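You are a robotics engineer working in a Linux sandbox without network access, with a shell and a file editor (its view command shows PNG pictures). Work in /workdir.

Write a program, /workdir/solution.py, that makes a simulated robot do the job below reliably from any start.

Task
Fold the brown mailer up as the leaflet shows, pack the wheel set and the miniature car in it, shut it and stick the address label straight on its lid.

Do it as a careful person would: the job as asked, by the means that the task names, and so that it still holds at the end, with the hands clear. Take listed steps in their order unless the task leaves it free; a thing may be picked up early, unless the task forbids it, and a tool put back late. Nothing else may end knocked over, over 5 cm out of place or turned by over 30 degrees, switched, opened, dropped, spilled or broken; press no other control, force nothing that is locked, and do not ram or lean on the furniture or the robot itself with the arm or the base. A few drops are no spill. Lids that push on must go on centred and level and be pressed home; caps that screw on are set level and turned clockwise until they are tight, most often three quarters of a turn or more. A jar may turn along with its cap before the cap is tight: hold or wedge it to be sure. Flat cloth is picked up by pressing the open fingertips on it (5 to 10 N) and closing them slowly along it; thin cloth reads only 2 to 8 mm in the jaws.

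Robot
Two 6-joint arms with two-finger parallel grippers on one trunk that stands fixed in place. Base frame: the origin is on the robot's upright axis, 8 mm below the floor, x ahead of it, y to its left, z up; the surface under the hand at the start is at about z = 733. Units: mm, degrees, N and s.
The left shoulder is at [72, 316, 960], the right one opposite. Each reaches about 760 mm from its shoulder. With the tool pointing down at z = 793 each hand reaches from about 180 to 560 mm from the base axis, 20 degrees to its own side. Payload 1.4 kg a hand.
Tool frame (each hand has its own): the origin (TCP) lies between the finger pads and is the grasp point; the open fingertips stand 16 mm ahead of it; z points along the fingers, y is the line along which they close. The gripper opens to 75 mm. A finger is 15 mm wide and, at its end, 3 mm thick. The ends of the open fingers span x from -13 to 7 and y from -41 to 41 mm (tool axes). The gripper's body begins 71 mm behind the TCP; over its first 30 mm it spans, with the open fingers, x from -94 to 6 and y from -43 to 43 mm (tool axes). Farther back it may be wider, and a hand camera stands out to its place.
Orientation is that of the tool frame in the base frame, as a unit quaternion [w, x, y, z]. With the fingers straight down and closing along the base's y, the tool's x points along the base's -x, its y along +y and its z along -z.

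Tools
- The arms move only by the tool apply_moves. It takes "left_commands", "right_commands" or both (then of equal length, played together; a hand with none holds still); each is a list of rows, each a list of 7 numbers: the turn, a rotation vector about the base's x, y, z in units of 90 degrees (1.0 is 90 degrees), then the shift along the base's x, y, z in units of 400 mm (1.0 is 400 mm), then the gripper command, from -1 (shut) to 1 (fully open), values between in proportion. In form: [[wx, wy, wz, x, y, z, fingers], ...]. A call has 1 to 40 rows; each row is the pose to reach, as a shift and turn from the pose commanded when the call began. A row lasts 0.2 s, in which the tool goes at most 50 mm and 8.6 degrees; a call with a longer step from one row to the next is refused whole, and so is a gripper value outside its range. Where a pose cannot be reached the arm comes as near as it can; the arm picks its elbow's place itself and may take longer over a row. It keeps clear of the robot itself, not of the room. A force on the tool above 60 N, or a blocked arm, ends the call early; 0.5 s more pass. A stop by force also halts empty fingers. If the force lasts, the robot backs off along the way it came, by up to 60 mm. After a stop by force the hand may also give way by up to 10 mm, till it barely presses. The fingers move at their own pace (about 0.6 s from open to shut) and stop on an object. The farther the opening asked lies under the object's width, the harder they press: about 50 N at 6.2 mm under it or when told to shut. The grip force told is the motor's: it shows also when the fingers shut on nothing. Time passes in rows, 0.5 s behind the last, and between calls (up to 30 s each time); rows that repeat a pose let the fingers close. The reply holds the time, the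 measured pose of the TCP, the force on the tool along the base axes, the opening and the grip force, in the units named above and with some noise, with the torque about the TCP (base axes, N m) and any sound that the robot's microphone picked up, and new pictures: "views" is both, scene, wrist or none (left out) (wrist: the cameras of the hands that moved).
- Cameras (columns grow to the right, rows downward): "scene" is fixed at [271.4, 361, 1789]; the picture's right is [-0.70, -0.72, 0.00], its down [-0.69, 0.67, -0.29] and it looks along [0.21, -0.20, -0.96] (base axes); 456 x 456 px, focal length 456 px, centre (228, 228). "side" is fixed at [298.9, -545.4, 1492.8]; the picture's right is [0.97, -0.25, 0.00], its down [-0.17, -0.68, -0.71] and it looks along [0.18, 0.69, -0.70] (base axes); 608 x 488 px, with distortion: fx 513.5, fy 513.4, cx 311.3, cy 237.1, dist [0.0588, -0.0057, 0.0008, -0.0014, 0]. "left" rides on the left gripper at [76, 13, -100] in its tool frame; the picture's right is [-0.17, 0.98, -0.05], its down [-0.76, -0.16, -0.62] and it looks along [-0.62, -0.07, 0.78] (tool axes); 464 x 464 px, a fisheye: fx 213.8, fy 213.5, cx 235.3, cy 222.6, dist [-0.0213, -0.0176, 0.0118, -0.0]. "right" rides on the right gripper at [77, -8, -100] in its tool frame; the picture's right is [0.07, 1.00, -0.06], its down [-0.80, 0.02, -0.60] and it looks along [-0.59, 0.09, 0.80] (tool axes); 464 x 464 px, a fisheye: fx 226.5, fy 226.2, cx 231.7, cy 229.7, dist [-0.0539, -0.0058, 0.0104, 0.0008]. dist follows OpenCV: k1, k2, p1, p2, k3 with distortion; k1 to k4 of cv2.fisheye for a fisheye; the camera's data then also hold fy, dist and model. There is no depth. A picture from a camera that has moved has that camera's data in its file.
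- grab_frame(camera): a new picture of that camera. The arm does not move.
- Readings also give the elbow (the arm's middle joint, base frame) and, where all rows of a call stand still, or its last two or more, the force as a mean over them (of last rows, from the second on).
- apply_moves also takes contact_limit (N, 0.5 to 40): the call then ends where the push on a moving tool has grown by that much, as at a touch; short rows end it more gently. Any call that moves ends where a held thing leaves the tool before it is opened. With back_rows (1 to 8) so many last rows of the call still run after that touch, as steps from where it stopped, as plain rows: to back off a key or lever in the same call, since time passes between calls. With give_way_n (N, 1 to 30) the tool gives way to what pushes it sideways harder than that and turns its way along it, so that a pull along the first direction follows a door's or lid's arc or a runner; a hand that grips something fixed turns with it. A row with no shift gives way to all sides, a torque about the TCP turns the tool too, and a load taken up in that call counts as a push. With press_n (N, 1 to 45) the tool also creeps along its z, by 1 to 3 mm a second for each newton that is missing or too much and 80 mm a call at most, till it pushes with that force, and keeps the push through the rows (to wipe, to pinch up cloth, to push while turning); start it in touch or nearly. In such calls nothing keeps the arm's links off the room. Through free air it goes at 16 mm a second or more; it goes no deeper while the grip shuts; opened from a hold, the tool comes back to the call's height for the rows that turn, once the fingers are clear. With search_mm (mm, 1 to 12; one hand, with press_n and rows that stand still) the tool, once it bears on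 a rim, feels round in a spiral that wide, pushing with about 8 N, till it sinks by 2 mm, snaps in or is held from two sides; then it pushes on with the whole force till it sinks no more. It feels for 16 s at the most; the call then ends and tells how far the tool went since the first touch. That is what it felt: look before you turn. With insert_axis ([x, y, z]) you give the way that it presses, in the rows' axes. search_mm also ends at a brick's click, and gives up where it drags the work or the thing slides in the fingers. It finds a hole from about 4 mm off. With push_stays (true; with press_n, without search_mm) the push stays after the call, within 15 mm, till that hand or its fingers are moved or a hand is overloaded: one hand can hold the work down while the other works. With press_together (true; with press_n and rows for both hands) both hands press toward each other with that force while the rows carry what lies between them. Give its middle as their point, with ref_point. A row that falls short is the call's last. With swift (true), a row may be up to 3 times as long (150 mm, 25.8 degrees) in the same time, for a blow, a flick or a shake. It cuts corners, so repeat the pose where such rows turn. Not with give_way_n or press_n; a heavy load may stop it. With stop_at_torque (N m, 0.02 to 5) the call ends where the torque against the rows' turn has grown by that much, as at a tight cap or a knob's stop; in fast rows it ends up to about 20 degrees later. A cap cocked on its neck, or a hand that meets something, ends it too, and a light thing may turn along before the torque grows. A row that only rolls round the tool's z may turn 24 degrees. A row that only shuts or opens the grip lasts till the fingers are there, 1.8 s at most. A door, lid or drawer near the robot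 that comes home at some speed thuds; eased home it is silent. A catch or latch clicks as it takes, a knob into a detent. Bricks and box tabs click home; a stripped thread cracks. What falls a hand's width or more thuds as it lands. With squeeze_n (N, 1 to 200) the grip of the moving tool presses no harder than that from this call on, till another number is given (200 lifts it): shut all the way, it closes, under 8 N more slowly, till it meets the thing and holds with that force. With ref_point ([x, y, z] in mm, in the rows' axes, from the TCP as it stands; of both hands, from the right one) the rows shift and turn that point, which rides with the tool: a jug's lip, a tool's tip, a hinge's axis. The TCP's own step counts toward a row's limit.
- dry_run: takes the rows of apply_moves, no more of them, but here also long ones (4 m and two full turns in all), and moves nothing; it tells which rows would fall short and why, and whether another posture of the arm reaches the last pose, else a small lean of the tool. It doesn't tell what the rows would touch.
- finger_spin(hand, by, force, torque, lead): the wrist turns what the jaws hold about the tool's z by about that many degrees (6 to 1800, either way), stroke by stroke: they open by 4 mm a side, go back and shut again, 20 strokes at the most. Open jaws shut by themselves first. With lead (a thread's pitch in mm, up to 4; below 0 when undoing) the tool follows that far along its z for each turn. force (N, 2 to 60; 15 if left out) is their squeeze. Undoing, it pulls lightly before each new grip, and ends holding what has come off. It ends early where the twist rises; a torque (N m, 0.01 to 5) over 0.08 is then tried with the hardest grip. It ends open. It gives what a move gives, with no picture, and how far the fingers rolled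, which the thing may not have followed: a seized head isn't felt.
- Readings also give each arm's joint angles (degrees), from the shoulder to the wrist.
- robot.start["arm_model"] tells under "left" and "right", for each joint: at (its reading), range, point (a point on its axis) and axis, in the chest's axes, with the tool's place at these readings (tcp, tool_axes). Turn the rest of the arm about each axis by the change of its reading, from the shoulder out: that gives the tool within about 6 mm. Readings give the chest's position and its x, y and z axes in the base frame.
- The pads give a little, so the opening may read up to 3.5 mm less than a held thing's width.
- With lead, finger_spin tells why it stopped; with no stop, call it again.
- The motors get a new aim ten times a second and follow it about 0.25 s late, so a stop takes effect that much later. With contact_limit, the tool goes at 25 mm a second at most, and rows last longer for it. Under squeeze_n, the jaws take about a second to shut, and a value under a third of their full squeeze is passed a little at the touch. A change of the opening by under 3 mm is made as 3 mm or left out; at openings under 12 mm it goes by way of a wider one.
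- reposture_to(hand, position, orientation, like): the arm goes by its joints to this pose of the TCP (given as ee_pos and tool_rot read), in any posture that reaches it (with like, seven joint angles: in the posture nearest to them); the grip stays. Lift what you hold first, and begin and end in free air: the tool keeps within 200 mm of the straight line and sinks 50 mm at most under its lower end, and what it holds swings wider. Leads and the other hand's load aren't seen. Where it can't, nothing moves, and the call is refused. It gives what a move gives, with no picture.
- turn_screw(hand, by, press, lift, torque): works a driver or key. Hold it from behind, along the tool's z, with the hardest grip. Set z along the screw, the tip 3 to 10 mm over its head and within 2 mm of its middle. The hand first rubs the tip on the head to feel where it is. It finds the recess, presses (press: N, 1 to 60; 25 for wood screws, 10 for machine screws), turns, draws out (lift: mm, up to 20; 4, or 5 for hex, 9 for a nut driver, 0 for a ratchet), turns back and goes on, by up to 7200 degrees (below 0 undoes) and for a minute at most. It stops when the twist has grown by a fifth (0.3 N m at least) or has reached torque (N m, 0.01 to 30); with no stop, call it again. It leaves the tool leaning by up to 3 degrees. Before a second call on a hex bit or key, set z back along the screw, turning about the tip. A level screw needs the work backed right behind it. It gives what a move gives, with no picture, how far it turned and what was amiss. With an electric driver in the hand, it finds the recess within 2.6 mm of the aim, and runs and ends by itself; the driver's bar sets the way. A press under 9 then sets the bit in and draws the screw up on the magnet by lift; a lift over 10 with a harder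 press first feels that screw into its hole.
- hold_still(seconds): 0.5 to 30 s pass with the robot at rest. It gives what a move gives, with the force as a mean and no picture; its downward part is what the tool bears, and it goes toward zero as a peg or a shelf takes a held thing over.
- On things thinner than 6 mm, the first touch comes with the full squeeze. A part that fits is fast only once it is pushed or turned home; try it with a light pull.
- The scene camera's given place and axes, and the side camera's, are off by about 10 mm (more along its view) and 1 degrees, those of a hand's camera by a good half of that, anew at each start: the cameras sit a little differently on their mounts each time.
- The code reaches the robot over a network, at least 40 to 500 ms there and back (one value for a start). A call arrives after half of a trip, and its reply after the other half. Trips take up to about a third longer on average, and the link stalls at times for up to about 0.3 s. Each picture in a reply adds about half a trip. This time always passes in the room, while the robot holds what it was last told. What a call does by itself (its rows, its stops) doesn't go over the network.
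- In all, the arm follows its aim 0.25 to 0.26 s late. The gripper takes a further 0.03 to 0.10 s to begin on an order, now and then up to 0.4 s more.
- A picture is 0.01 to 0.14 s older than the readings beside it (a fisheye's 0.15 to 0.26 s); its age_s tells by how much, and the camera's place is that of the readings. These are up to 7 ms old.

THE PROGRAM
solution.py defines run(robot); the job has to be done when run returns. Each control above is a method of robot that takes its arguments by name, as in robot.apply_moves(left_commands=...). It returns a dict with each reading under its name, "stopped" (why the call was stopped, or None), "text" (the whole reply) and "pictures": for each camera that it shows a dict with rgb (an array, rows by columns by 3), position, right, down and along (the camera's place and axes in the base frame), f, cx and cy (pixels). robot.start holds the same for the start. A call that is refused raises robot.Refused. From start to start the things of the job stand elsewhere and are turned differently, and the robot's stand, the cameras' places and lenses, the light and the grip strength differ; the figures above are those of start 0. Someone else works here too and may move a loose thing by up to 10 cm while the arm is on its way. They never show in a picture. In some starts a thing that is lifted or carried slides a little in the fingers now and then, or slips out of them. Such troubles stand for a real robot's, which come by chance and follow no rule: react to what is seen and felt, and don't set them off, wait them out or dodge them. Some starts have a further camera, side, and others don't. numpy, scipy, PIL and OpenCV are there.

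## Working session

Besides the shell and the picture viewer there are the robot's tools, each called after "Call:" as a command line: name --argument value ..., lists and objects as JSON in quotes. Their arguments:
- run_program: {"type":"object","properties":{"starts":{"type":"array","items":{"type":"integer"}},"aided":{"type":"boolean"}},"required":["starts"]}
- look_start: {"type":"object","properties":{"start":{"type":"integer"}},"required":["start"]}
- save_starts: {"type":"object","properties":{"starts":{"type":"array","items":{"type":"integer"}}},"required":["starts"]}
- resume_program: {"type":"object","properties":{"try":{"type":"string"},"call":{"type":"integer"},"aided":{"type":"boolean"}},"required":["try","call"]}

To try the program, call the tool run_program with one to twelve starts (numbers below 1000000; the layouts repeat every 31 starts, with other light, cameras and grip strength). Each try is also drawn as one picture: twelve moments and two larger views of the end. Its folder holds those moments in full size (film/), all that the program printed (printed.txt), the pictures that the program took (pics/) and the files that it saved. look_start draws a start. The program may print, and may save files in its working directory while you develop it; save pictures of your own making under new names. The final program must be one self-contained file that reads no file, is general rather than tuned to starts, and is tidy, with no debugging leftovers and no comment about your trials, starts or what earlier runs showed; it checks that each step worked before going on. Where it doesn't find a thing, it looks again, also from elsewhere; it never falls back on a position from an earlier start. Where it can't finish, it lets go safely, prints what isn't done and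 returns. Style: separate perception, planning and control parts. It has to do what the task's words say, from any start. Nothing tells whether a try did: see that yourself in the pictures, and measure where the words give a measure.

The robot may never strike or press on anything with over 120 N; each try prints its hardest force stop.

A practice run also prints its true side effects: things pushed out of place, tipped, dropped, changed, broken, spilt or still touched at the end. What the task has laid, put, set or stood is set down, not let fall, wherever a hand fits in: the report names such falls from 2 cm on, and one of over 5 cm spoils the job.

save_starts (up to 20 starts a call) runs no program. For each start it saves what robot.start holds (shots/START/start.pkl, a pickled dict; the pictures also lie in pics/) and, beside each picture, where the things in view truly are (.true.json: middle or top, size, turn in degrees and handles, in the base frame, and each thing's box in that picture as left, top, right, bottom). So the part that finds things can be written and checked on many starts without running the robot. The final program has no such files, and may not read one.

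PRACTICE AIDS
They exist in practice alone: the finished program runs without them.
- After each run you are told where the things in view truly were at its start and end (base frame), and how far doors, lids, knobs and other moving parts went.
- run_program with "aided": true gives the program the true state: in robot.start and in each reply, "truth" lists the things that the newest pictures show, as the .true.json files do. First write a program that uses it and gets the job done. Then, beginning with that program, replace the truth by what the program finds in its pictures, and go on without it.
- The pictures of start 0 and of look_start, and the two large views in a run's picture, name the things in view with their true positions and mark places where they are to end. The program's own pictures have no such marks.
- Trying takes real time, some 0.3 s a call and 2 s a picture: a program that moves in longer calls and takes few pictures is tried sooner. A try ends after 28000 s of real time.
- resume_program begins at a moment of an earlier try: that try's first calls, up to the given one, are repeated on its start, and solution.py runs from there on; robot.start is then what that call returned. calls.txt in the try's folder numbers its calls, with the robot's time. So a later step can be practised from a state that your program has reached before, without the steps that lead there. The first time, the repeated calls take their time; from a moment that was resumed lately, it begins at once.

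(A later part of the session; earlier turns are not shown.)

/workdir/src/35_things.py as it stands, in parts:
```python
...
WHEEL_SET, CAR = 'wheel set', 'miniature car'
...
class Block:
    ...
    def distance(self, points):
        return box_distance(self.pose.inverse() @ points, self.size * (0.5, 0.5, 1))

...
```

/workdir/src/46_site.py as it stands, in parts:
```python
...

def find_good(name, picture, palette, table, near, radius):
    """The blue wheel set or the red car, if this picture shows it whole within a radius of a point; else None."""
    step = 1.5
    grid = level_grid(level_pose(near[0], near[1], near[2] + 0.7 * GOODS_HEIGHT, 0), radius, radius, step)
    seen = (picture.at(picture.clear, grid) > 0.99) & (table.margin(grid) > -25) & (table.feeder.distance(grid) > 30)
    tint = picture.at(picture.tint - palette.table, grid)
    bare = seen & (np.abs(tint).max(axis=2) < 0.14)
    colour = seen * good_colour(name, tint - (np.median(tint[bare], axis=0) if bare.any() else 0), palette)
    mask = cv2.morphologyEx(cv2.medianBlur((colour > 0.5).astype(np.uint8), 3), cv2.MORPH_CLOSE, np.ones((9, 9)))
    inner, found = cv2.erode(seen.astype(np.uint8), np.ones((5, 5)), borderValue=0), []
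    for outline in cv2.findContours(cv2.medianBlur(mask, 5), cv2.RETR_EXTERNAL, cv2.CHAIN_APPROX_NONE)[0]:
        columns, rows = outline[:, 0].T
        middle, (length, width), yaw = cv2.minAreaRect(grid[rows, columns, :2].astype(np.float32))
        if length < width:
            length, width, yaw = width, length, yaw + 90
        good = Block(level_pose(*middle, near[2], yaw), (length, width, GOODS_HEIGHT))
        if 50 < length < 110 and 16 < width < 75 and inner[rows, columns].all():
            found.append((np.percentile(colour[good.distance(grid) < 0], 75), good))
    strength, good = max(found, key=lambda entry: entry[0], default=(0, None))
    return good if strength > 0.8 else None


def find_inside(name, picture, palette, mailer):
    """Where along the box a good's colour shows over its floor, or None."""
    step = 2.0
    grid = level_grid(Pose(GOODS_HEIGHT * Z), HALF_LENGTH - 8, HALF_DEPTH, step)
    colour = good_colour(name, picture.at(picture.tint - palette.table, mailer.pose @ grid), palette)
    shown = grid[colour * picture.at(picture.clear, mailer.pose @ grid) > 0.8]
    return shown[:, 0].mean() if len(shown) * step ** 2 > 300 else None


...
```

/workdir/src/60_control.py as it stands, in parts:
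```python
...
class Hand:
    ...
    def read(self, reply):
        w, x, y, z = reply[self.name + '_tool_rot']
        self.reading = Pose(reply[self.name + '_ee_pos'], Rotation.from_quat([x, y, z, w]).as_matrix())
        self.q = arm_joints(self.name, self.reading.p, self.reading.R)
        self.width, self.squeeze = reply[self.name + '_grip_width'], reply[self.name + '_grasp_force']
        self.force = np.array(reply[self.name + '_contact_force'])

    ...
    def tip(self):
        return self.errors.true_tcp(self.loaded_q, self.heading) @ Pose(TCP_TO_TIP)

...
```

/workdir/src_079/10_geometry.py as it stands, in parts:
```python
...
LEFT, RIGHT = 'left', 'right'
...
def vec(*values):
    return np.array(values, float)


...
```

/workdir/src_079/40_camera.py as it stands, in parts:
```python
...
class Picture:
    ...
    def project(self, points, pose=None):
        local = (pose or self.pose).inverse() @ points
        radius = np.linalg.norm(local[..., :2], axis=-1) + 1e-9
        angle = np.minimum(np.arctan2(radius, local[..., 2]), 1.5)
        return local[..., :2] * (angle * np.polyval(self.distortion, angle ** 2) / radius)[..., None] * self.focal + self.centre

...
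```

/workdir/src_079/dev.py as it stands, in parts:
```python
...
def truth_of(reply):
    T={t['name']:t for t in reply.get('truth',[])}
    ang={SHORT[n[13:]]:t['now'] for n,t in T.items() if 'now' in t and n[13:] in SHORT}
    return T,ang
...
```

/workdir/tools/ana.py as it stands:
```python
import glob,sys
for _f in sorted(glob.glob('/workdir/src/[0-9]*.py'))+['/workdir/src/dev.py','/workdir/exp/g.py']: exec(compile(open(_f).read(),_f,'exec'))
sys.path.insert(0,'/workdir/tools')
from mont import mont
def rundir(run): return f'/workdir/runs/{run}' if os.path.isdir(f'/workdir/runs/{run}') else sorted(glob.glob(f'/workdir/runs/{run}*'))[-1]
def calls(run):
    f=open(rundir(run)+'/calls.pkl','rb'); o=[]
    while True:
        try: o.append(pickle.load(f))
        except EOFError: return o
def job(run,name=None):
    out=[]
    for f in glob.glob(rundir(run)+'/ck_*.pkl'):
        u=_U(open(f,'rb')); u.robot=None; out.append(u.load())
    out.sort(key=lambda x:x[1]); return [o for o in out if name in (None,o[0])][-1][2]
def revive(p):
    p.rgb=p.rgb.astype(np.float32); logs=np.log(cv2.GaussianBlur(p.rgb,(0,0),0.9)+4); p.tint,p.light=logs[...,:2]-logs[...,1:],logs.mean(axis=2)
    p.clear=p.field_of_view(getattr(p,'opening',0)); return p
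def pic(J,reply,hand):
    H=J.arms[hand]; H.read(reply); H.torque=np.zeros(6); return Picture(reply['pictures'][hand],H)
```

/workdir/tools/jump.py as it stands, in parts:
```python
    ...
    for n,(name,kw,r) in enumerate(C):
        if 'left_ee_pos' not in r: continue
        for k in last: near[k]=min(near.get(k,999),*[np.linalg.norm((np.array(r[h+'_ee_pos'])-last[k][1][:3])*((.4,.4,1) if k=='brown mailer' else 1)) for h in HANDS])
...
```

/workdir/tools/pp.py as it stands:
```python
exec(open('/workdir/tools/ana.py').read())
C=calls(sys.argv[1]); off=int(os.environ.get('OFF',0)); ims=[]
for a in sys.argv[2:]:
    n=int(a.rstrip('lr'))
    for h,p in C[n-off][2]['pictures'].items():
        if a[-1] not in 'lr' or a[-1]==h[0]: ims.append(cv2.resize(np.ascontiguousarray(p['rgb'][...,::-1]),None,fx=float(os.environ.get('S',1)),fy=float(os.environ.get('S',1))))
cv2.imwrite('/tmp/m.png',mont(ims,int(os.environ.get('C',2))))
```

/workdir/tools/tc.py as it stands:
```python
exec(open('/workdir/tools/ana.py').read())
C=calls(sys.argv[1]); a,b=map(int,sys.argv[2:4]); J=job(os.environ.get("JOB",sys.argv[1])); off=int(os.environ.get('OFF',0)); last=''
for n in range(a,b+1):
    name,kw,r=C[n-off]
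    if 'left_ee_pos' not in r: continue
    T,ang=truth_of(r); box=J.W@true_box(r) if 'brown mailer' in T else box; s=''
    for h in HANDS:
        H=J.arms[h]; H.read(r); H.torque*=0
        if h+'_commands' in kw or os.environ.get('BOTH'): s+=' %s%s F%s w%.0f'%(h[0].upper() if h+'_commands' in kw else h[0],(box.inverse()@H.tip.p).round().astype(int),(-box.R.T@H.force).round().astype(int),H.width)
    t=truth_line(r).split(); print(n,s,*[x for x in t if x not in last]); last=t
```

```bash
cd /workdir && python3 tools/pp.py 092_start84 28l 29l; cat > /tmp/t6.py <<'EOF'
exec(open('/workdir/tools/ana.py').read())
C=calls('092_start84'); J=job('092_start84')
src=open('/workdir/src/46_site.py').read(); i=src.index('def find_good'); j=src.index('def find_inside')
exec(src[i:j].replace("        if 50 < length","        if length>25: print(np.round(middle),round(length),round(width),inner[rows, columns].all(),np.percentile(colour[good.distance(grid) < 0], 75))\n        if 50 < length"))
for n in (22,28,29,31):
    print(n); find_good(WHEEL_SET,pic(J,C[n][2],LEFT),J.palettes[LEFT],J.table,vec(363,303,J.table_height),250)
EOF
python3 /tmp/t6.py; cat src/40_camera.py
```

```text
22
[585. 209.] 69 56 False 0.5907134
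[357. 300.] 70 50 True 2.4042501
[236. 118.] 131 28 False 0.89598393
[226. 319.] 161 29 False 0.7869306
28
[570. 205.] 84 74 False 0.63543224
[236. 118.] 131 29 False 0.91788286
[256. 318.] 160 94 False 0.8233547
29
[581. 448.] 63 45 False 0.67279947
[254. 387.] 182 93 False 0.72066665
31
[290. 315.] 62 29 False 2.2796025
[237.  85.] 64 27 False 0.8619071
[231. 223.] 106 28 False 0.76132905


# =====================================================================================================
# Perception: pictures
# =====================================================================================================

class Posture:
    """The state of an arm at the moment of a picture."""

    def __init__(self, data, hand):
        self.q, self.heading, self.load = hand.loaded_q, hand.heading, gravity_torques(hand.name, hand.loaded_q)
        self.mount = hand.reading.inverse() @ Pose(data['position'], np.array([data['right'], data['down'], data['along']]).T)

    def camera_pose(self, errors):
        return errors.true_tcp(self.q, self.heading, self.load) @ self.mount @ errors.eye


class Picture:
    """A picture of a hand's fisheye camera."""

    def __init__(self, data, hand):
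        self.hand, self.posture = hand.name, Posture(data, hand)
        self.pose = self.posture.camera_pose(hand.errors)
        self.focal, self.centre = vec(data['f'], data.get('fy', data['f'])), vec(data['cx'], data['cy']) - 0.5
        self.distortion = np.r_[data['dist'][::-1], 1]
        self.rgb = np.asarray(data['rgb'], np.float32)
        logs = np.log(cv2.GaussianBlur(self.rgb, (0, 0), 0.9) + 4)
        self.tint, self.light = logs[..., :2] - logs[..., 1:], logs.mean(axis=2)
        self.clear = self.field_of_view(hand.width)

    def field_of_view(self, opening):
        """The pixels inside the lens's circle that the gripper leaves free."""
        field = cv2.circle(np.zeros(self.light.shape, np.uint8), self.centre.astype(int), int(0.47 * len(self.light)), 1, -1)
        hull = gripper_hull(opening + 4)
        for part in (hull[:, 2] >= -55, hull[:, 2] <= -55):
            pixels = self.project(hull[part] + TCP_TO_TIP + 3 * Z, self.posture.mount)
            cv2.fillConvexPoly(field, cv2.convexHull(pixels.astype(np.int32)), 0)
        return field > 0

    def project(self, points, pose=None):
        local = (pose or self.pose).inverse() @ points
        radius = np.linalg.norm(local[..., :2], axis=-1) + 1e-9
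        angle = np.minimum(np.arctan2(radius, local[..., 2]), 1.5)
        return local[..., :2] * (angle * np.polyval(self.distortion, angle ** 2) / radius)[..., None] * self.focal + self.centre

    def at(self, image, points):
        """What an image of this picture's size shows at these points of the room."""
        return sample(image, self.project(points))

    def silhouette(self, rims):
        mask = np.zeros(self.light.shape, np.uint8)
        pixels = np.round(16 * self.project(np.vstack(rims))).astype(np.int32)
        for outline in np.split(pixels, np.cumsum([len(rim) for rim in rims])[:-1]):
            cv2.fillPoly(mask, [outline], 1, shift=4)
        return mask


def sample(image, pixels):
    grid = pixels.astype(np.float32).reshape(len(pixels), -1, 2)
    return cv2.remap(np.asarray(image, np.float32), grid, None, cv2.INTER_LINEAR).reshape(pixels.shape[:-1] + image.shape[2:])


def ramp(values, zero, one):
    return np.clip((values - zero) / (one - zero), 0, 1)


class Palette:
    """The colours of the card and of the table, as one camera shows them."""

    def __init__(self, picture, blank):
        inside = picture.silhouette(blank.rims())
        around = (cv2.dilate(inside, np.ones((41, 41))) > cv2.dilate(inside, np.ones((13, 13)))) & picture.clear
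        around &= picture.light > np.median(picture.light[around])
        self.table = np.median(picture.tint[around], axis=0)
        card = (cv2.erode(inside, np.ones((9, 9))) > 0) & picture.clear
        card &= picture.tint.sum(axis=2) >= min(self.table.sum() + 0.2, picture.tint[card].sum(axis=1).max())
        self.card = np.median(picture.tint[card], axis=0)

    def hues(self, picture):
        """Each pixel's tint as its share of the way from table to card, and as its step aside (yellow over zero)."""
        axis = (self.card - self.table) / np.sum((self.card - self.table) ** 2)
        return (picture.tint - self.table) @ axis, (picture.tint - self.table) @ (-axis[1], axis[0])

    def card_and_ground(self, picture):
        """How surely each pixel shows card, and how surely it shows what lies behind; a gripper is neither."""
        brown, aside = self.hues(picture)
        card = ramp(brown, 0.35, 0.65) * ramp(np.abs(aside) / np.maximum(brown, 1), 0.5, 0.3) * picture.clear
        level = np.percentile(picture.light[card > 0.9], 75) if (card > 0.9).any() else 0
        return card, (1 - card) * ramp(picture.light, level - 0.25, level) * picture.clear

    def table_light(self, picture):
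        pale = picture.clear & (np.abs(picture.tint - self.table).max(axis=2) < 0.12)
        return np.percentile(picture.light[pale if pale.sum() > 500 else picture.clear], 50)
```

View /tmp/m.png

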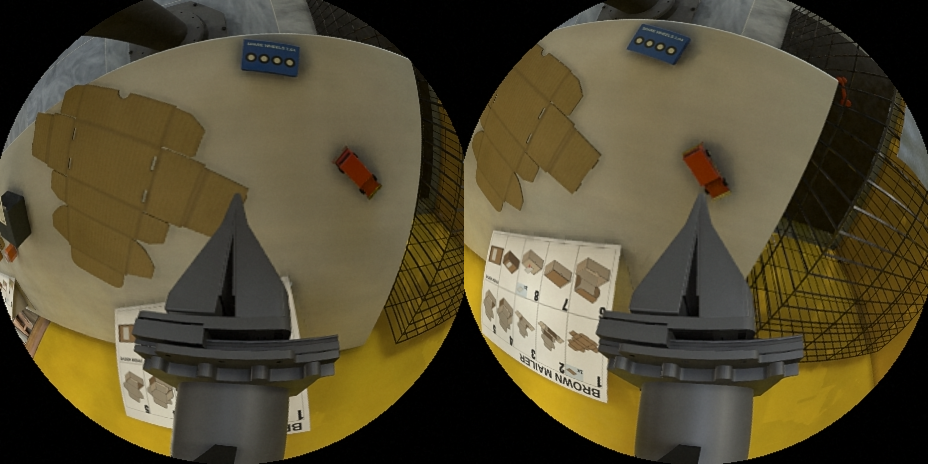

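```bash
cd /workdir && cat > tools/gd.py <<'EOF'
exec(open('/workdir/tools/ana.py').read())
for a in sys.argv[1:]:
    run,i,j=a.split(':'); C=calls(run); J=job(run); H=J.arms[LEFT]; print(run); last={}; off=int(os.environ.get('OFF',0))
    for n in range(int(i),int(j)+1):
        name,kw,r=C[n-off]
        if 'left_commands' not in kw: continue
        T,_=truth_of(r); H.read(r); H.torque*=0; s=''
        for k in (WHEEL_SET,CAR):
            if k in T:
                v='%s%s %.0f t%d'%(k[0],(J.W@T[k]['centre']).round().astype(int),T[k]['yaw'],T[k].get('tilt',0))
                if v!=last.get(k): s+=' '+v
                last[k]=v
        print(n,H.tip.p.round().astype(int),'lean%.0f'%np.degrees(np.arccos(-H.tip.R[2,2])),'F%.0f w%.0f g%.0f'%(-H.force[2],H.width,H.squeeze),s)
EOF
python3 tools/gd.py 090_start79:286:297 090_start81:296:307 092_start87:325:338
```

```text
090_start79
286 [527 298 940] lean13 F1 w0 g44  w[586 300 740] 1 t0 m[658 181 743] 169 t0
287 [587 302 805] lean30 F-1 w75 g0  w[585 299 740] 1 t0
288 [594 302 754] lean32 F-3 w75 g0  w[573 238 740] 2 t0
289 [583 304 739] lean30 F-1 w0 g0  w[572 248 740] 1 t0
290 [583 304 739] lean30 F0 w75 g0  w[573 235 740] 0 t0
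291 [585 303 828] lean30 F1 w75 g0 
292 [528 303 940] lean13 F1 w0 g43 
293 [517 240 936] lean13 F-2 w0 g43 
294 [572 235 803] lean30 F-2 w74 g0 
295 [572 234 742] lean30 F-2 w74 g0 
296 [571 234 740] lean30 F-1 w46 g17  w[573 234 740] 1 t0
297 [568 234 751] lean29 F0 w46 g17  w[571 235 752] 1 t1
090_start81
296 [539 328 935] lean13 F2 w0 g38  w[597 330 737] 2 t0 m[483 380 737] -169 t0
297 [599 331 800] lean30 F-1 w74 g0 
298 [604 331 752] lean31 F-5 w74 g0  w[588 270 737] 6 t0
299 [598 332 735] lean30 F1 w0 g11  w[589 270 737] 6 t0
300 [598 333 735] lean30 F-1 w75 g0  w[589 267 737] 6 t0
301 [597 331 822] lean30 F1 w75 g0 
302 [542 327 932] lean13 F1 w0 g38 
303 [535 265 933] lean13 F1 w0 g38 
304 [591 265 800] lean30 F-1 w75 g0 
305 [591 264 738] lean30 F-1 w75 g0 
306 [590 264 736] lean30 F-1 w47 g17  w[590 266 737] 5 t0
307 [588 264 743] lean29 F1 w47 g17  w[588 267 743] 5 t1
092_start87
325 [391 114 913] lean32 F1 w0 g39  w[445 -24 730] 178 t0 m[555 357 728] -173 t0
326 [430 -60 855] lean16 F0 w0 g39 
327 [417 227 867] lean21 F-0 w0 g39 
328 [517 353 923] lean9 F2 w0 g39 
329 [561 357 787] lean30 F-1 w58 g0 
330 [560 357 726] lean30 F-1 w58 g0 
331 [560 357 724] lean30 F-1 w26 g16  m[554 358 728] -173 t1
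332 [556 356 735] lean29 F1 w26 g16  m[551 358 738] -173 t1
333 [448  29 775] lean30 F-1 w26 g16  m[443  30 780] 175 t1
334 [448  32 731] lean30 F0 w26 g16  m[443  32 735] 175 t1
335 [445  34 727] lean29 F-4 w26 g16  m[440  34 731] 175 t1
336 [446  33 727] lean30 F1 w38 g0  m[441  28 731] 175 t2
337 [448  32 812] lean30 F1 w38 g0  m[443  26 731] 175 t0
338 [392 114 914] lean32 F-1 w0 g39 
```

```bash
cd /workdir && python3 tools/gd.py 092_start87:21:60 | cut -c1-110;  python3 tools/gd.py 092_start87:339:480 | grep " m\[" | cut -c1-110 | head -20; cat runs/092_start87/printed.txt | head
```

```text
092_start87
22 [476 263 915] lean2 F2 w0 g43  w[606 218 727] -139 t0 m[480 263 728] -164 t0
23 [487 262 789] lean31 F-1 w57 g0 
24 [485 264 727] lean30 F-1 w57 g0 
25 [484 263 726] lean30 F0 w26 g17  m[480 263 728] -165 t0
26 [481 263 738] lean30 F1 w26 g16  m[477 264 740] -165 t0
27 [560 358 756] lean30 F-1 w26 g17  m[557 358 758] -173 t0
28 [561 357 731] lean30 F-1 w26 g16  m[558 357 733] -173 t0
29 [557 356 726] lean30 F-6 w26 g17  m[555 357 728] -173 t0
30 [558 357 726] lean30 F0 w38 g0 
31 [560 358 810] lean30 F1 w38 g0 
32 [522 354 927] lean10 F-0 w0 g44 
34 [530 224 925] lean17 F-1 w0 g43 
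35 [604 219 789] lean30 F-1 w75 g0 
36 [607 217 731] lean30 F-0 w75 g0 
37 [605 218 727] lean30 F-0 w45 g17  w[605 220 729] -139 t0
38 [602 219 736] lean30 F1 w45 g17  w[602 221 739] -139 t1
39 [671 286 757] lean30 F-0 w45 g16  w[669 287 760] 178 t0
40 [672 288 732] lean30 F0 w45 g16  w[671 287 734] 178 t0
41 [668 288 724] lean30 F-5 w45 g17  w[668 287 727] 178 t0
42 [668 287 724] lean29 F-0 w57 g0 
43 [671 290 813] lean30 F-0 w57 g0 
44 [579 290 926] lean21 F-0 w0 g40 
45 [425  36 896] lean31 F-0 w0 g40 
46 [563  67 753] lean6 F-1 w0 g40 
47 [560  69 719] lean5 F-5 w0 g40 
48 [556  65 719] lean7 F-1 w0 g40 
49 [472 186 719] lean8 F-2 w0 g40 
50 [395 192 719] lean8 F-1 w0 g39 
51 [333 158 719] lean11 F-1 w0 g40 
52 [311 134 718] lean16 F-2 w0 g39 
53 [329 116 737] lean10 F0 w0 g41 
54 [327 121 837] lean10 F2 w0 g39 
55 [391 172 895] lean32 F-0 w0 g40 
57 [576 289 929] lean22 F2 w0 g40 
58 [666 287 789] lean30 F-0 w75 g0 
59 [667 285 731] lean30 F1 w75 g0 
60 [665 286 726] lean30 F-1 w45 g16  w[668 287 729] 178 t0
339 [431 -60 854] lean16 F1 w0 g39  w[445 -24 730] 178 t0 m[443  26 731] 175 t0
349 [539 129 983] lean57 F1 w50 g0  w[444 -23 730] 178 t0 m[442  26 731] 176 t0
352 [530  26 875] lean89 F-2 w2 g53  w[447 -25 730] 177 t0 m[446  25 731] 174 t0
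354 [456  31 891] lean84 F1 w2 g53  w[445 -24 730] 178 t0 m[443  26 731] 176 t0
370 [490  68 843] lean56 F1 w63 g0  w[444 -23 730] 179 t0 m[441  27 731] 176 t0
371 [497  35 842] lean55 F-1 w17 g0  w[445 -24 730] 178 t0 m[442  26 731] 176 t0
390 [396  42 755] lean25 F-0 w40 g0  w[443 -24 730] 178 t0 m[441  26 731] 175 t0
398 [395  27 752] lean15 F-1 w2 g56  w[442 -24 731] 177 t0 m[441  25 731] 174 t0
400 [362 125 752] lean14 F-2 w2 g56  w[412  75 730] 179 t0 m[408 125 731] 176 t0
401 [360 128 753] lean14 F-0 w40 g0  w[412  76 730] 179 t0 m[408 126 731] 176 t0
412 [383 113 793] lean11 F-3 w75 g0  w[408  78 730] -179 t0 m[405 128 731] 178 t0
413 [381 112 776] lean15 F-3 w75 g0  m[404 128 731] 178 t0
414 [376 118 771] lean14 F-18 w75 g0  w[407  79 730] -178 t0 m[402 128 731] 179 t0
417 [371 111 787] lean14 F1 w75 g0  w[406  77 730] -178 t0 m[400 127 731] 179 t0Traceback (most recent call last):
  File "/workdir/tools/gd.py", line 7, in <module>
    T,_=truth_of(r); H.read(r); H.torque*=0; s=''
                     ~~~~~~^^^
  File "/workdir/src/60_control.py", line 22, in read
    w, x, y, z = reply[self.name + '_tool_rot']
                 ~~~~~^^^^^^^^^^^^^^^^^^^^^^^^^
KeyError: 'left_tool_rot'
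```

```bash
cd /workdir && sed -i "s/if 'left_commands' not in kw: continue/if 'left_commands' not in kw or name=='dry_run': continue/" tools/gd.py; cat > /tmp/t7.py <<'EOF'
exec(open('/workdir/tools/ana.py').read())
C=calls('092_start87')
for n in (335,336,337): print({k:v for k,v in truth_of(C[n][2])[0][CAR].items() if k not in('box','name')})
ims=[]
for run,n in (('092_start87',328),('092_start87',338),('092_start87',22)):
    C=calls(run); J=job(run); p=pic(J,C[n][2],LEFT); c=p.project(J.W@np.array(truth_of(C[n][2])[0][CAR]['centre'])).astype(int)
    ims.append(cv2.resize(p.rgb[max(c[1]-45,0):c[1]+45,c[0]-45:c[0]+45,::-1].astype(np.uint8),(400,400),interpolation=cv2.INTER_CUBIC))
cv2.imwrite('/tmp/m.png',np.hstack(ims))
# all releases
for d in sorted(glob.glob('/workdir/runs/0[89]*')):
    if not os.path.exists(d+'/calls.pkl'): continue
    C=calls(os.path.basename(d)); o=[]
    for n in range(1,len(C)):
        a,b=C[n-1][2],C[n][2]
        if 'left_ee_pos' in a and 'left_ee_pos' in b and 20<a['left_grip_width']<60 and 10<a['left_grasp_force']<25 and 9<b['left_grip_width']-a['left_grip_width']<15:
            k=CAR if a['left_grip_width']<35 else WHEEL_SET; A,B=truth_of(a)[0].get(k),truth_of(b)[0].get(k)
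            if A and B: o.append('%s%.0f'%(k[0],np.linalg.norm(np.subtract(A['centre'],B['centre']))))
    if o: print(os.path.basename(d)[:3],*o,end='; ')
EOF
python3 /tmp/t7.py
```

```text
{'centre': [428.0, 32.0, 731.0], 'size': [77.0, 33.0, 21.0], 'yaw': 175.0, 'tilt': 1, 'foot_top_z': [721.0, 742.0]}
{'centre': [429.0, 26.0, 731.0], 'size': [77.0, 33.0, 21.0], 'yaw': 175.0, 'tilt': 2, 'foot_top_z': [721.0, 742.0]}
{'centre': [431.0, 24.0, 731.0], 'size': [77.0, 33.0, 21.0], 'yaw': 175.0, 'tilt': 0, 'foot_top_z': [721.0, 741.0]}
080 w0 m2; 086 w0 w0 m0; 086 m0 w0 w0; 086 m0 w1 w2 m0; 086 m0 w0 w0 w0 m0; 086 w0 m2 m0 w1 m0; 089 w1 m0; 089 w0 m0 m0 w0 w0 m1; 089 w0 m0; 089 m0 w0 w0 w1 m0; 089 m0 w0 w0 m1; 089 m0; 090 w0 m0 w0 w1 m0; 090 w0 m0 w0 m0; 090 m0 w0 m0; 090 w1 m0 w0 w1 m0; 090 m1 w0 w0 w0 m1; 090 m0 w0 w0 m0; 092 m0 w1 w0 m0; 092 m0 w0 w0 w1 m0; 092 m0 w0 w0 w0 w0 m6; 092 m0 w2 w0; 092 w0 m0 w1 m1; 
```

View /tmp/m.png

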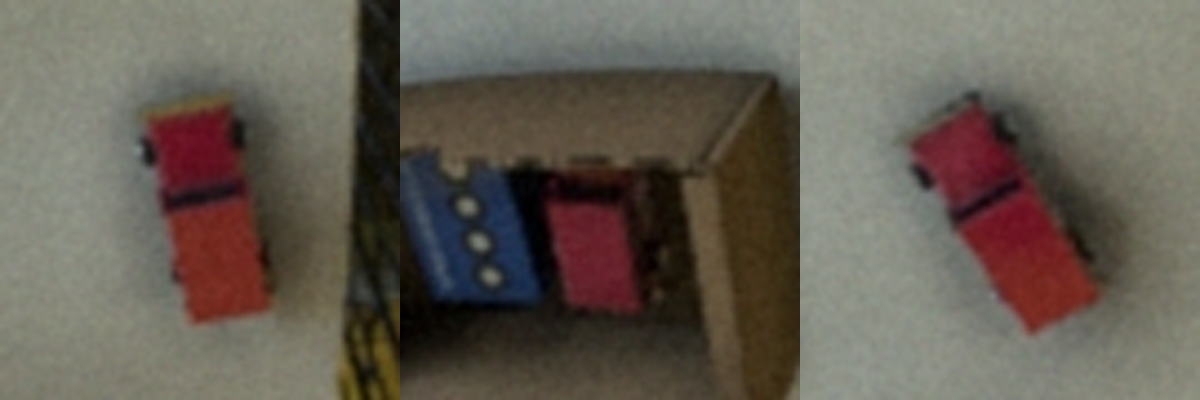

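```bash
cd /workdir && python3 tools/tc.py 092_start89 87 95 | cut -c1-110;  python3 tools/tc.py 092_start89 100 108 | cut -c1-110; python3 tools/tc.py 092_start89 114 119 | cut -c1-110; python3 tools/tc.py 092_start89 129 133 | cut -c1-110; echo 90; python3 tools/tc.py 092_start90 128 132 | cut -c1-110;  python3 tools/tc.py 092_start90 140 144 | cut -c1-110; echo 87; python3 tools/tc.py 092_start87 101 105 | cut -c1-110; echo ok; python3 tools/tc.py 092_start85 93 97 | cut -c1-110; python3 tools/tc.py 092_start86 103 107 | cut -c1-110
```

```text
87  L[-45 252 177] F[1 0 0] w0 box [412, 32, 732] 6 t0
88  L[  0 251  90] F[0 0 0] w62
89  L[  0 251  21] F[ 3 -1 -1] w62
90  L[ -4 252   3] F[ 0  1 -5] w62
91  L[ -4 244   4] F[ 1 -1 -1] w62 [413, 30,
92  L[ -9 244  -5] F[ -1  -6 -28] w62 29,
93  L[ -5 234  13] F[ -1  -2 -33] w58 [414, 18, 7 flap=42
94  L[ -9 244   1] F[ -2   0 -28] w60 flap=10
95  L[ -2 251   7] F[ 1 -1 -6] w70 flap=13
100  R[ -67 -129  176] F[1 0 1] w0 box [414, 23, 732] 6 t0
101  R[-44 -88  90] F[ 2  3 -1] w69
102  R[-46 -89  22] F[ 0  0 -1] w69
103  R[-47 -90   6] F[ 1  1 -5] w69
104  R[-48 -85   5] F[ 2  3 -2] w69
105  R[-56 -91  -5] F[  0   7 -32] w69 [413, 29,
106  R[-51 -67   5] F[  2   0 -30] w25 [419, 54, 5
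107  R[-52 -61   0] F[  0  -2 -26] w0 33, 8
108  R[-46 -92  11] F[-1 -1 -5] w75 42,
114  R[-44 -87  21] F[ 0  1 -1] w70 box [416, 38, 732] 8 t0
115  R[-45 -89   5] F[ 1  0 -4] w70
116  R[-46 -86   5] F[-1  2 -4] w70
117  R[-54 -91  -6] F[  3   8 -31] w70 44,
118  R[-44 -76   8] F[-3 -2 -2] w45 [418, 59, 10
119  L[-96 473 250] F[0 0 1] w0 R[-47 -56  -1] F[ -2  -1 -30] w0 [416, 51,
129  R[-45 -89  20] F[-1  0 -1] w69 box [409, 41, 732] 11 t0
130  R[-46 -89   5] F[ 2  0 -6] w69
131  R[-46 -80   5] F[ 2  1 -2] w69 [408, 42, 10
132  R[-55 -85  -6] F[  2   7 -32] w69 [409, 43,
133  R[-51 -59   4] F[  2  -1 -31] w21 [413, 57, 9 F=1
90
128  R[-46 -91  21] F[ 2  1 -1] w69 box [429, 52, 720] 6 t0
129  R[-48 -91   5] F[ 2  0 -5] w69
130  R[-48 -88   4] F[0 3 0] w69
131  R[-60 -87 -10] F[ -1   8 -29] w69
132  R[-53 -49  -4] F[ -2  -3 -26] w0
140  R[-41 -90  20] F[0 0 0] w69 box [429, 52, 720] 6 t0
141  R[-43 -91   5] F[ 1  0 -4] w69
142  R[-44 -82   5] F[ 1  1 -1] w69 54,
143  R[-57 -81  -9] F[ -1   0 -27] w69 58,
144  R[-52 -60   6] F[ -2  -2 -30] w38 F=8
87
101  L[  3 251  19] F[ 0  0 -1] w62 box [419, 36, 719] -3 t0
102  L[  1 250   4] F[ 0  1 -6] w62
103  L[  1 249   3] F[ 0 -3 -3] w62
104  L[ -7 248  -4] F[ -1  -8 -33] w61 [418, 30,
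105  L[ -3 221   4] F[ -1   2 -30] w12 [419, 31,
ok
93  R[-45 -88  21] F[ 0 -1 -1] w69 box [413, 34, 719] 2 t0
94  R[-46 -89   6] F[ 1  1 -6] w69
95  R[-47 -81   7] F[ 2  1 -3] w69
96  R[-57 -83  -5] F[  1   7 -32] w69
97  R[-53 -70  18] F[ -1   3 -32] w64 F=45
103  R[-46 -87  21] F[ 1  0 -2] w70 box [414, 42, 735] 12 t0
104  R[-46 -88   6] F[ 1  0 -6] w70
105  R[-48 -79   6] F[ 2  2 -3] w70
106  R[-58 -81  -7] F[  0   5 -32] w70
107  R[-53 -67  16] F[  1   3 -32] w66 F=46
```

```bash
cd /workdir && wc -l src/*.py && cat mk.sh o.sh && cat exp/g.py && cat src/dev.py
```

```text
   121 src/10_geometry.py
   138 src/20_arm.py
   123 src/30_mailer.py
    39 src/35_things.py
    93 src/40_camera.py
   140 src/42_fit.py
   107 src/44_track.py
   122 src/46_site.py
    64 src/50_paths.py
   315 src/52_folds.py
   150 src/54_goods.py
   187 src/56_stations.py
   191 src/60_control.py
   619 src/70_job.py
    37 src/base0.py
    93 src/dev.py
    33 src/kin0.py
  2572 total
#!/bin/bash
cd /workdir; cat src/[0-9]*.py src/dev.py "$@" > solution.py; python3 tools/lint.py
#!/bin/bash
cd /workdir; n=${1:-$(ls -d runs/* | tail -1 | cut -c6-8)}; for d in runs/${n}*; do echo; echo "=== $d"; sed -e 's/^== checkpoint \(.*\) call \([0-9]*\).*/[\1 \2]/' -e '/^calibration/d' -e '/^blank/d' -e 's/File "solution.py", line [0-9]*, in //g' -e 's/  */ /g' -e 's/\[ /[/g' -e '/^#[0-9]* hardest press/d' -e 's/\[fold_/[/; s/\[roll_/[/' $d/out.txt | cut -c1-150 | tail -n ${2:-400} | awk '/^\[/{printf "%s",$0; p=1; next} {if(p)print ""; p=0; print}'; done

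LONG={'B':'back','F':'front','lid':'lid','flap':'flap'}
for _n,_s in (('left','l'),('right','r')): LONG.update({_s+'be':_n+' back ear',_s+'fe':_n+' front ear',_s+'O':_n+' outer',_s+'T':_n+' top',_s+'I':_n+' inner',_s+'W':_n+' wing'})
USE_TRUTH=False
class DevJob(Job):
    def __init__(s,robot):
        super().__init__(robot); s.ang={}; s.W=Pose(); s.tb=None; s.nfit=0; s.note()
    def note(s):
        T,a=truth_of(s.robot.moved); s.ang.update(a)
        if 'brown mailer' in T: s.tb=true_box(s.robot.moved); s.tilt=T['brown mailer'].get('tilt',0)
    def play(s,moves,frame=None):
        for m in moves:
            before=dict(s.ang); b=s.tb; super().play([m],frame); s.note(); H=s.arms[m.hand]; R=(frame or s.mailer.pose).R.T
            ch=' '.join('%s=%.0f'%(k,v) for k,v in s.ang.items() if abs(v-before.get(k,0))>=2); e=R@(H.tip.p-H.aim.p)
            if b and (s.tb.gap(b)[0]>6 or s.tb.gap(b)[1]>3 or s.tilt>2) and not (frame and frame.p[0]>100 and s.tb.gap(frame)[0]<12 and s.tilt<3): ch+=' moved%s t%d'%(difference(b,s.tb)[[0,1,5]].round().astype(int),s.tilt)
            t=truth_of(s.robot.moved)[0].get('address label')
            if t and s.verbose and frame and frame.p[2]>s.table_height+50: ch+=' label%s %.0f t%d'%((frame.inverse()@(s.W@t['centre'])).round().astype(int),t['yaw']+s.W.yaw-frame.yaw,t['tilt'])
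            if (ch and s.verbose) or (abs(m.steps[-1].pose.p[0]+15)<.1 and m.steps[-1].push.any() and 40<m.steps[-1].grip<60) or 'moved' in ch or np.abs(e).max()>10: print('   #%d %s%s e%s F%s w%.0f'%(s.robot.n,m.hand[0],m.steps[-1].pose.p.round().astype(int),e.round().astype(int),(-R@H.force).round().astype(int),H.width),ch)
    def calibrate(s,v,d):
        P=super().calibrate(v,d); s.note()
        if s.tb: s.W=s.mailer.pose@s.tb.inverse(); print('blank',s.mailer.pose.p,'%.0f'%s.mailer.pose.yaw,'off',(s.mailer.pose.p-s.tb.p),'%.1f'%s.W.yaw)
        if not s.table: s.dump('survey',P,s.mailer)
        return P
    def dump(s,name,P,*more):
        Q=[copy(p) for p in P]
        for p in Q: p.rgb=p.rgb.astype(np.uint8); p.tint=p.light=p.clear=None
        with open(name+'.pkl','wb') as f: _P(f).dump((Q,s.palettes,*more))
    def fit(s,P,expected,ranges):
        s.note(); f=super().fit(P,expected,ranges); true=s.tb and Mailer(s.W@s.tb,{LONG[k]:v for k,v in s.ang.items() if abs(v)>=1 or LONG[k] in expected.angles})
        if true: true.pose.p[2]=s.table_height
        s.dump('fit_%03d'%s.robot.n,P,expected,ranges,true)
        if not true: print(' #%d fit %.2f'%(s.robot.n,f.agreement),f.mailer.pose.p[:2],'%.0f'%f.mailer.pose.yaw,*['%s=%.0f'%(k,f.mailer.angles[n]) for k,n in LONG.items() if n in ranges]); return f
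        d=difference(true.pose,f.mailer.pose)[[0,1,5]]; off={k:f.mailer.angles.get(n,0) for k,n in LONG.items() if n in ranges and abs(f.mailer.angles[n])>5 and abs(f.mailer.angles[n]-s.ang.get(k,0))>4 or k in truth_of(s.robot.moved)[1] and k[1:] not in 'TI' and abs(f.mailer.angles.get(n,0)-s.ang.get(k,0))>8}
        off={k:v for k,v in off.items() if not (k=='flap' and (s.ang.get(k,0)<0 or s.ang.get('lid',0)>80) or k[1:] in('be','fe') and s.ang.get(k[0]+'O',0)>85)}
        if off or np.abs(d).max()>4 or f.agreement<(.6 if expected.angles else .5): print(' #%d fit %.2f'%(s.robot.n,f.agreement),d.round().astype(int),*['%s=%.0f(%.0f)'%(k,v,s.ang.get(k,0)) for k,v in off.items()])
        if USE_TRUTH: f=type('F',(),dict(mailer=Mailer(f.mailer.pose if np.abs(d).max()<3 or not expected.angles else true.pose,true.angles),good=True))
        return f
    def locate_good(s,name):
        g=super().locate_good(name); t=truth_of(s.robot.moved)[0].get(name)
        if t and (np.abs((g.pose.p-s.W@t['centre'])[:2]).max()>6 or abs(wrap(g.pose.yaw-t['yaw'],180))>5): print(' #%d'%s.robot.n,name[:5],g.pose.p[:2].round(),'%.0f'%g.pose.yaw,g.size[:2].round(),*(('err',(g.pose.p-s.W@t['centre'])[:2],'%.0f'%wrap(g.pose.yaw-t['yaw'],180)) if t else ()))
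        return g
    def survey(s):
        super().survey(); t=s.table; print('table',t.pose.p,'%.0f'%t.pose.yaw,t.depth,'feeder',t.feeder.pose.p[:2],'%.0f'%t.feeder.pose.yaw,'stations',*['%d,%d,%.0f:%.0f'%(*p.p[:2],p.yaw,s.loads[n].cost(p,t)) for n,p in s.stations.items()])
LAST=None
VERBOSE=''.split()
HOLDS=lambda: {**{k:v for k,v in globals().items() if k.startswith(('HOLD_','GRIP_')) and isinstance(v,list)},**HOLD_BY_FRONT_WALL}
@harness
def run(robot):
    name,J=restore(robot); J=J or DevJob(robot); names=[f.__name__ for f in Job.STEPS]
    if name: J.pinch=getattr(J,'pinch',None); J.hold=HOLDS().get(J.hold_name)
    if name=='survey' or name and not getattr(J,'quarter_turn',None): J.plan()
    for n in names[names.index(name)+1 if name else 0:]:
        J.verbose=n in VERBOSE; J.do(getattr(type(J),n)); J.hold_name=next((k for k,v in HOLDS().items() if v is J.hold),None); checkpoint(robot,n,J)
        if n==LAST: return
    J.come_clear()

# ---- practice harness -------------------------------------------------------------------------------
import pickle, os, sys, time, io, contextlib, traceback
np.set_printoptions(precision=1, suppress=True, linewidth=220)
SHORT={'back wall':'B','front wall':'F','lid':'lid','tuck flap':'flap'}
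for _n,_s in (('left','l'),('right','r')):
    SHORT.update({_n+' back ear':_s+'be',_n+' front ear':_s+'fe',_n+' outer wall':_s+'O',_n+' wall top':_s+'T',_n+' inner wall':_s+'I',_n+' lid wing':_s+'W'})
def truth_of(reply):
    T={t['name']:t for t in reply.get('truth',[])}
    ang={SHORT[n[13:]]:t['now'] for n,t in T.items() if 'now' in t and n[13:] in SHORT}
    return T,ang
def truth_line(reply):
    T,ang=truth_of(reply); m=T.get('brown mailer')
    return ('box %s %.0f t%d '%([int(x) for x in m['centre']],m['yaw'],m.get('tilt',0)) if m else '')+' '.join('%s=%.0f'%(k,ang[k]) for k in SHORT.values() if abs(ang.get(k,0))>=1)
class Tap:
    def __init__(s,robot):
        s._r=robot; s.said=''; s.when=0; s.start=robot.start; s.Refused=robot.Refused; s.n=0; s.last=s.moved=robot.start; s.nmoved=0; s.f=open('calls.pkl','wb'); pickle.dump(('start',{},robot.start),s.f)
    def __getattr__(s,name):
        def call(**kw):
            r=getattr(s._r,name)(**kw); s.n+=1; s.last=r
            if 'left_ee_pos' in r: s.moved=r; s.nmoved=s.n
            pickle.dump((name,kw,r),s.f); s.f.flush()
            extra=[l for l in r['text'].split('\n') if not l.startswith(('t:','left_','right_','chest','left joints allow','right joints allow','taken','stops so far'))]
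            if extra and name!='dry_run' and not (extra[0][:30]==s.said and s.n<s.when+4): print('#%d'%s.n,re.sub(r', approached as far as the arm can: row \d+|the arm would |; the commanded pose.*','','; '.join(extra))[:120])
            if extra: s.said,s.when=extra[0][:30],s.n
            return r
        return call
def harness(body):
    def run(robot):
        with open('out.txt','w',buffering=1) as f, contextlib.redirect_stdout(f):
            try: body(Tap(robot))
            except Exception: print(*[l.strip()[:150] for l in traceback.format_exc(limit=-3,chain=False).split('\n')[1:] if l.strip(' ~^') and not l.startswith('    ')],sep=' | ')
    return run
def offline(arms,run):
    cal=pickle.load(open('/workdir/cal_off.pkl','rb'))
    for h in HANDS:
        x=cal[(run,h)]; arms[h].errors=ArmErrors(h,np.r_[x[:6]+x[18:24]*[0,1,1,0,0,0],x[12:18],-x[24:30],x[30:33],x[42:44],x[6:12]]); arms[h].take_reading_as_aim()
def tool(p,x_dir,lean=(0,0,0)):
    x=unit(x_dir); return Pose(p,turn(lean)@np.array([x,np.cross(-Z,x),-Z]).T)
def true_box(reply):
    T,_=truth_of(reply); m=T['brown mailer']; a=[0];b=[m['centre'][0]+1j*m['centre'][1]]
    for k,v in {'back wall':53.5j,'front wall':-53.5j,'left outer wall':-88.3,'right outer wall':88.3}.items():
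        t=T.get('brown mailer '+k)
        if t: a.append(v); b.append(t['pivot'][0]+1j*t['pivot'][1])
    a=np.array(a);b=np.array(b); yaw=m['yaw']
    if len(a)>2: yaw+=np.clip(wrap(np.degrees(np.angle(((b-b.mean())*np.conj(a-a.mean())).sum()))-yaw),-.5,.5)*.7
    c=(b-a*np.exp(1j*np.radians(yaw))).mean()
    return level_pose(c.real,c.imag,(m['centre'][2]+sum(m['foot_top_z']))/3,yaw)

import glob
def _key(r): return '%.2f_%.1f_%.1f'%(r['t'],r['left_ee_pos'][0],r['right_ee_pos'][1])
class _P(pickle.Pickler):
    def persistent_id(s,o): return 'robot' if isinstance(o,Tap) else ('cls:'+o.__name__ if isinstance(o,type) and globals().get(o.__name__) is o and o.__module__==Pose.__module__ else None)
class _U(pickle.Unpickler):
    def persistent_load(s,i): return s.robot if i=='robot' else globals()[i[4:]]
def checkpoint(robot,name,state):
    with open('ck_%s.pkl'%_key(robot.moved),'wb') as f: _P(f).dump((name,robot.nmoved,state))
    print('== checkpoint',name,'call',robot.nmoved,'t=%.0f'%robot.moved['t'])
def restore(robot):
    if robot.start['t']==0: return None,None
    k=np.array(_key(robot.start).split('_'),float); fs=sorted(glob.glob('/workdir/runs/*/ck_*.pkl'))[::-1]
    d=[np.abs((np.array(os.path.basename(f)[3:-4].split('_'),float)-k)).sum() for f in fs]; f=fs[int(np.argmin(d))]
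    u=_U(open(f,'rb')); u.robot=robot; name,robot.n,state=u.load(); print('resumed',name,f.split('/')[3],'%.2f'%min(d)); robot.nmoved=robot.n
    return name,state
def aimed(p,along,x_dir):
    z=unit(along); x=unit(np.asarray(x_dir,float)-z*(z@np.asarray(x_dir,float))); return Pose(p,np.array([x,np.cross(z,x),z]).T)
class Lab:
    def __init__(s,robot):
        s.robot=robot; s.arms=Arms(robot); s.box=true_box(robot.last); s.z=s.box.p[2]; offline(s.arms,'004_start18' if s.z>725 else '004_start8')
    def see(s):
        if 'brown mailer' not in truth_of(s.robot.moved)[0]: return
        b=true_box(s.robot.moved); s.box=level_pose(b.p[0],b.p[1],s.z,b.yaw); s.ang=truth_of(s.robot.moved)[1]
    def mv(s,h,P,speed=SLOW,tag=None,**k):
        paths=P if h is None else {h:P}; out={}
        for g,P in paths.items():
            P=[p if isinstance(p,Step) else Step(p) for p in P]; out[g]=[Step(s.box@p.pose,p.grip,s.box.R@p.push,p.behind) for p in P]
            lean=max(s.arms[g].errors.within_reach(p.pose).gap(p.pose)[1] for p in out[g])
            if lean>3: print('LEAN',g,tag,'%.0f'%lean)
        r=s.arms.move(out,speed,**k)
        if tag: s.show(tag,*paths)
        return r
    def at(s,h): return s.box.inverse()@s.arms[h].aim
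    def up(s,h,w,grip=None):
        a=s.at(h); s.mv(h,[a,Step(Pose((a.p[0],a.p[1],w),a.R),grip)],BRISK)
    def show(s,tag,*hs):
        b=s.box; print('#%d'%s.robot.n,tag,*['%s %s e%s F%s w%.0f'%(h[0],(b.inverse()@s.arms[h].tip.p).round().astype(int),(b.R.T@(s.arms[h].tip.p-s.arms[h].aim.p)).round().astype(int),(-b.R.T@s.arms[h].force).round().astype(int),s.arms[h].width) for h in hs],truth_line(s.robot.moved))
def stages(*S):
    @harness
    def run(robot):
        name,lab=restore(robot); lab=lab or Lab(robot); names=[f.__name__ for f in S]
        for f in S[names.index(name)+1 if name in names else 0:]:
            lab.see(); f(lab); checkpoint(robot,f.__name__,lab)
    return run
```

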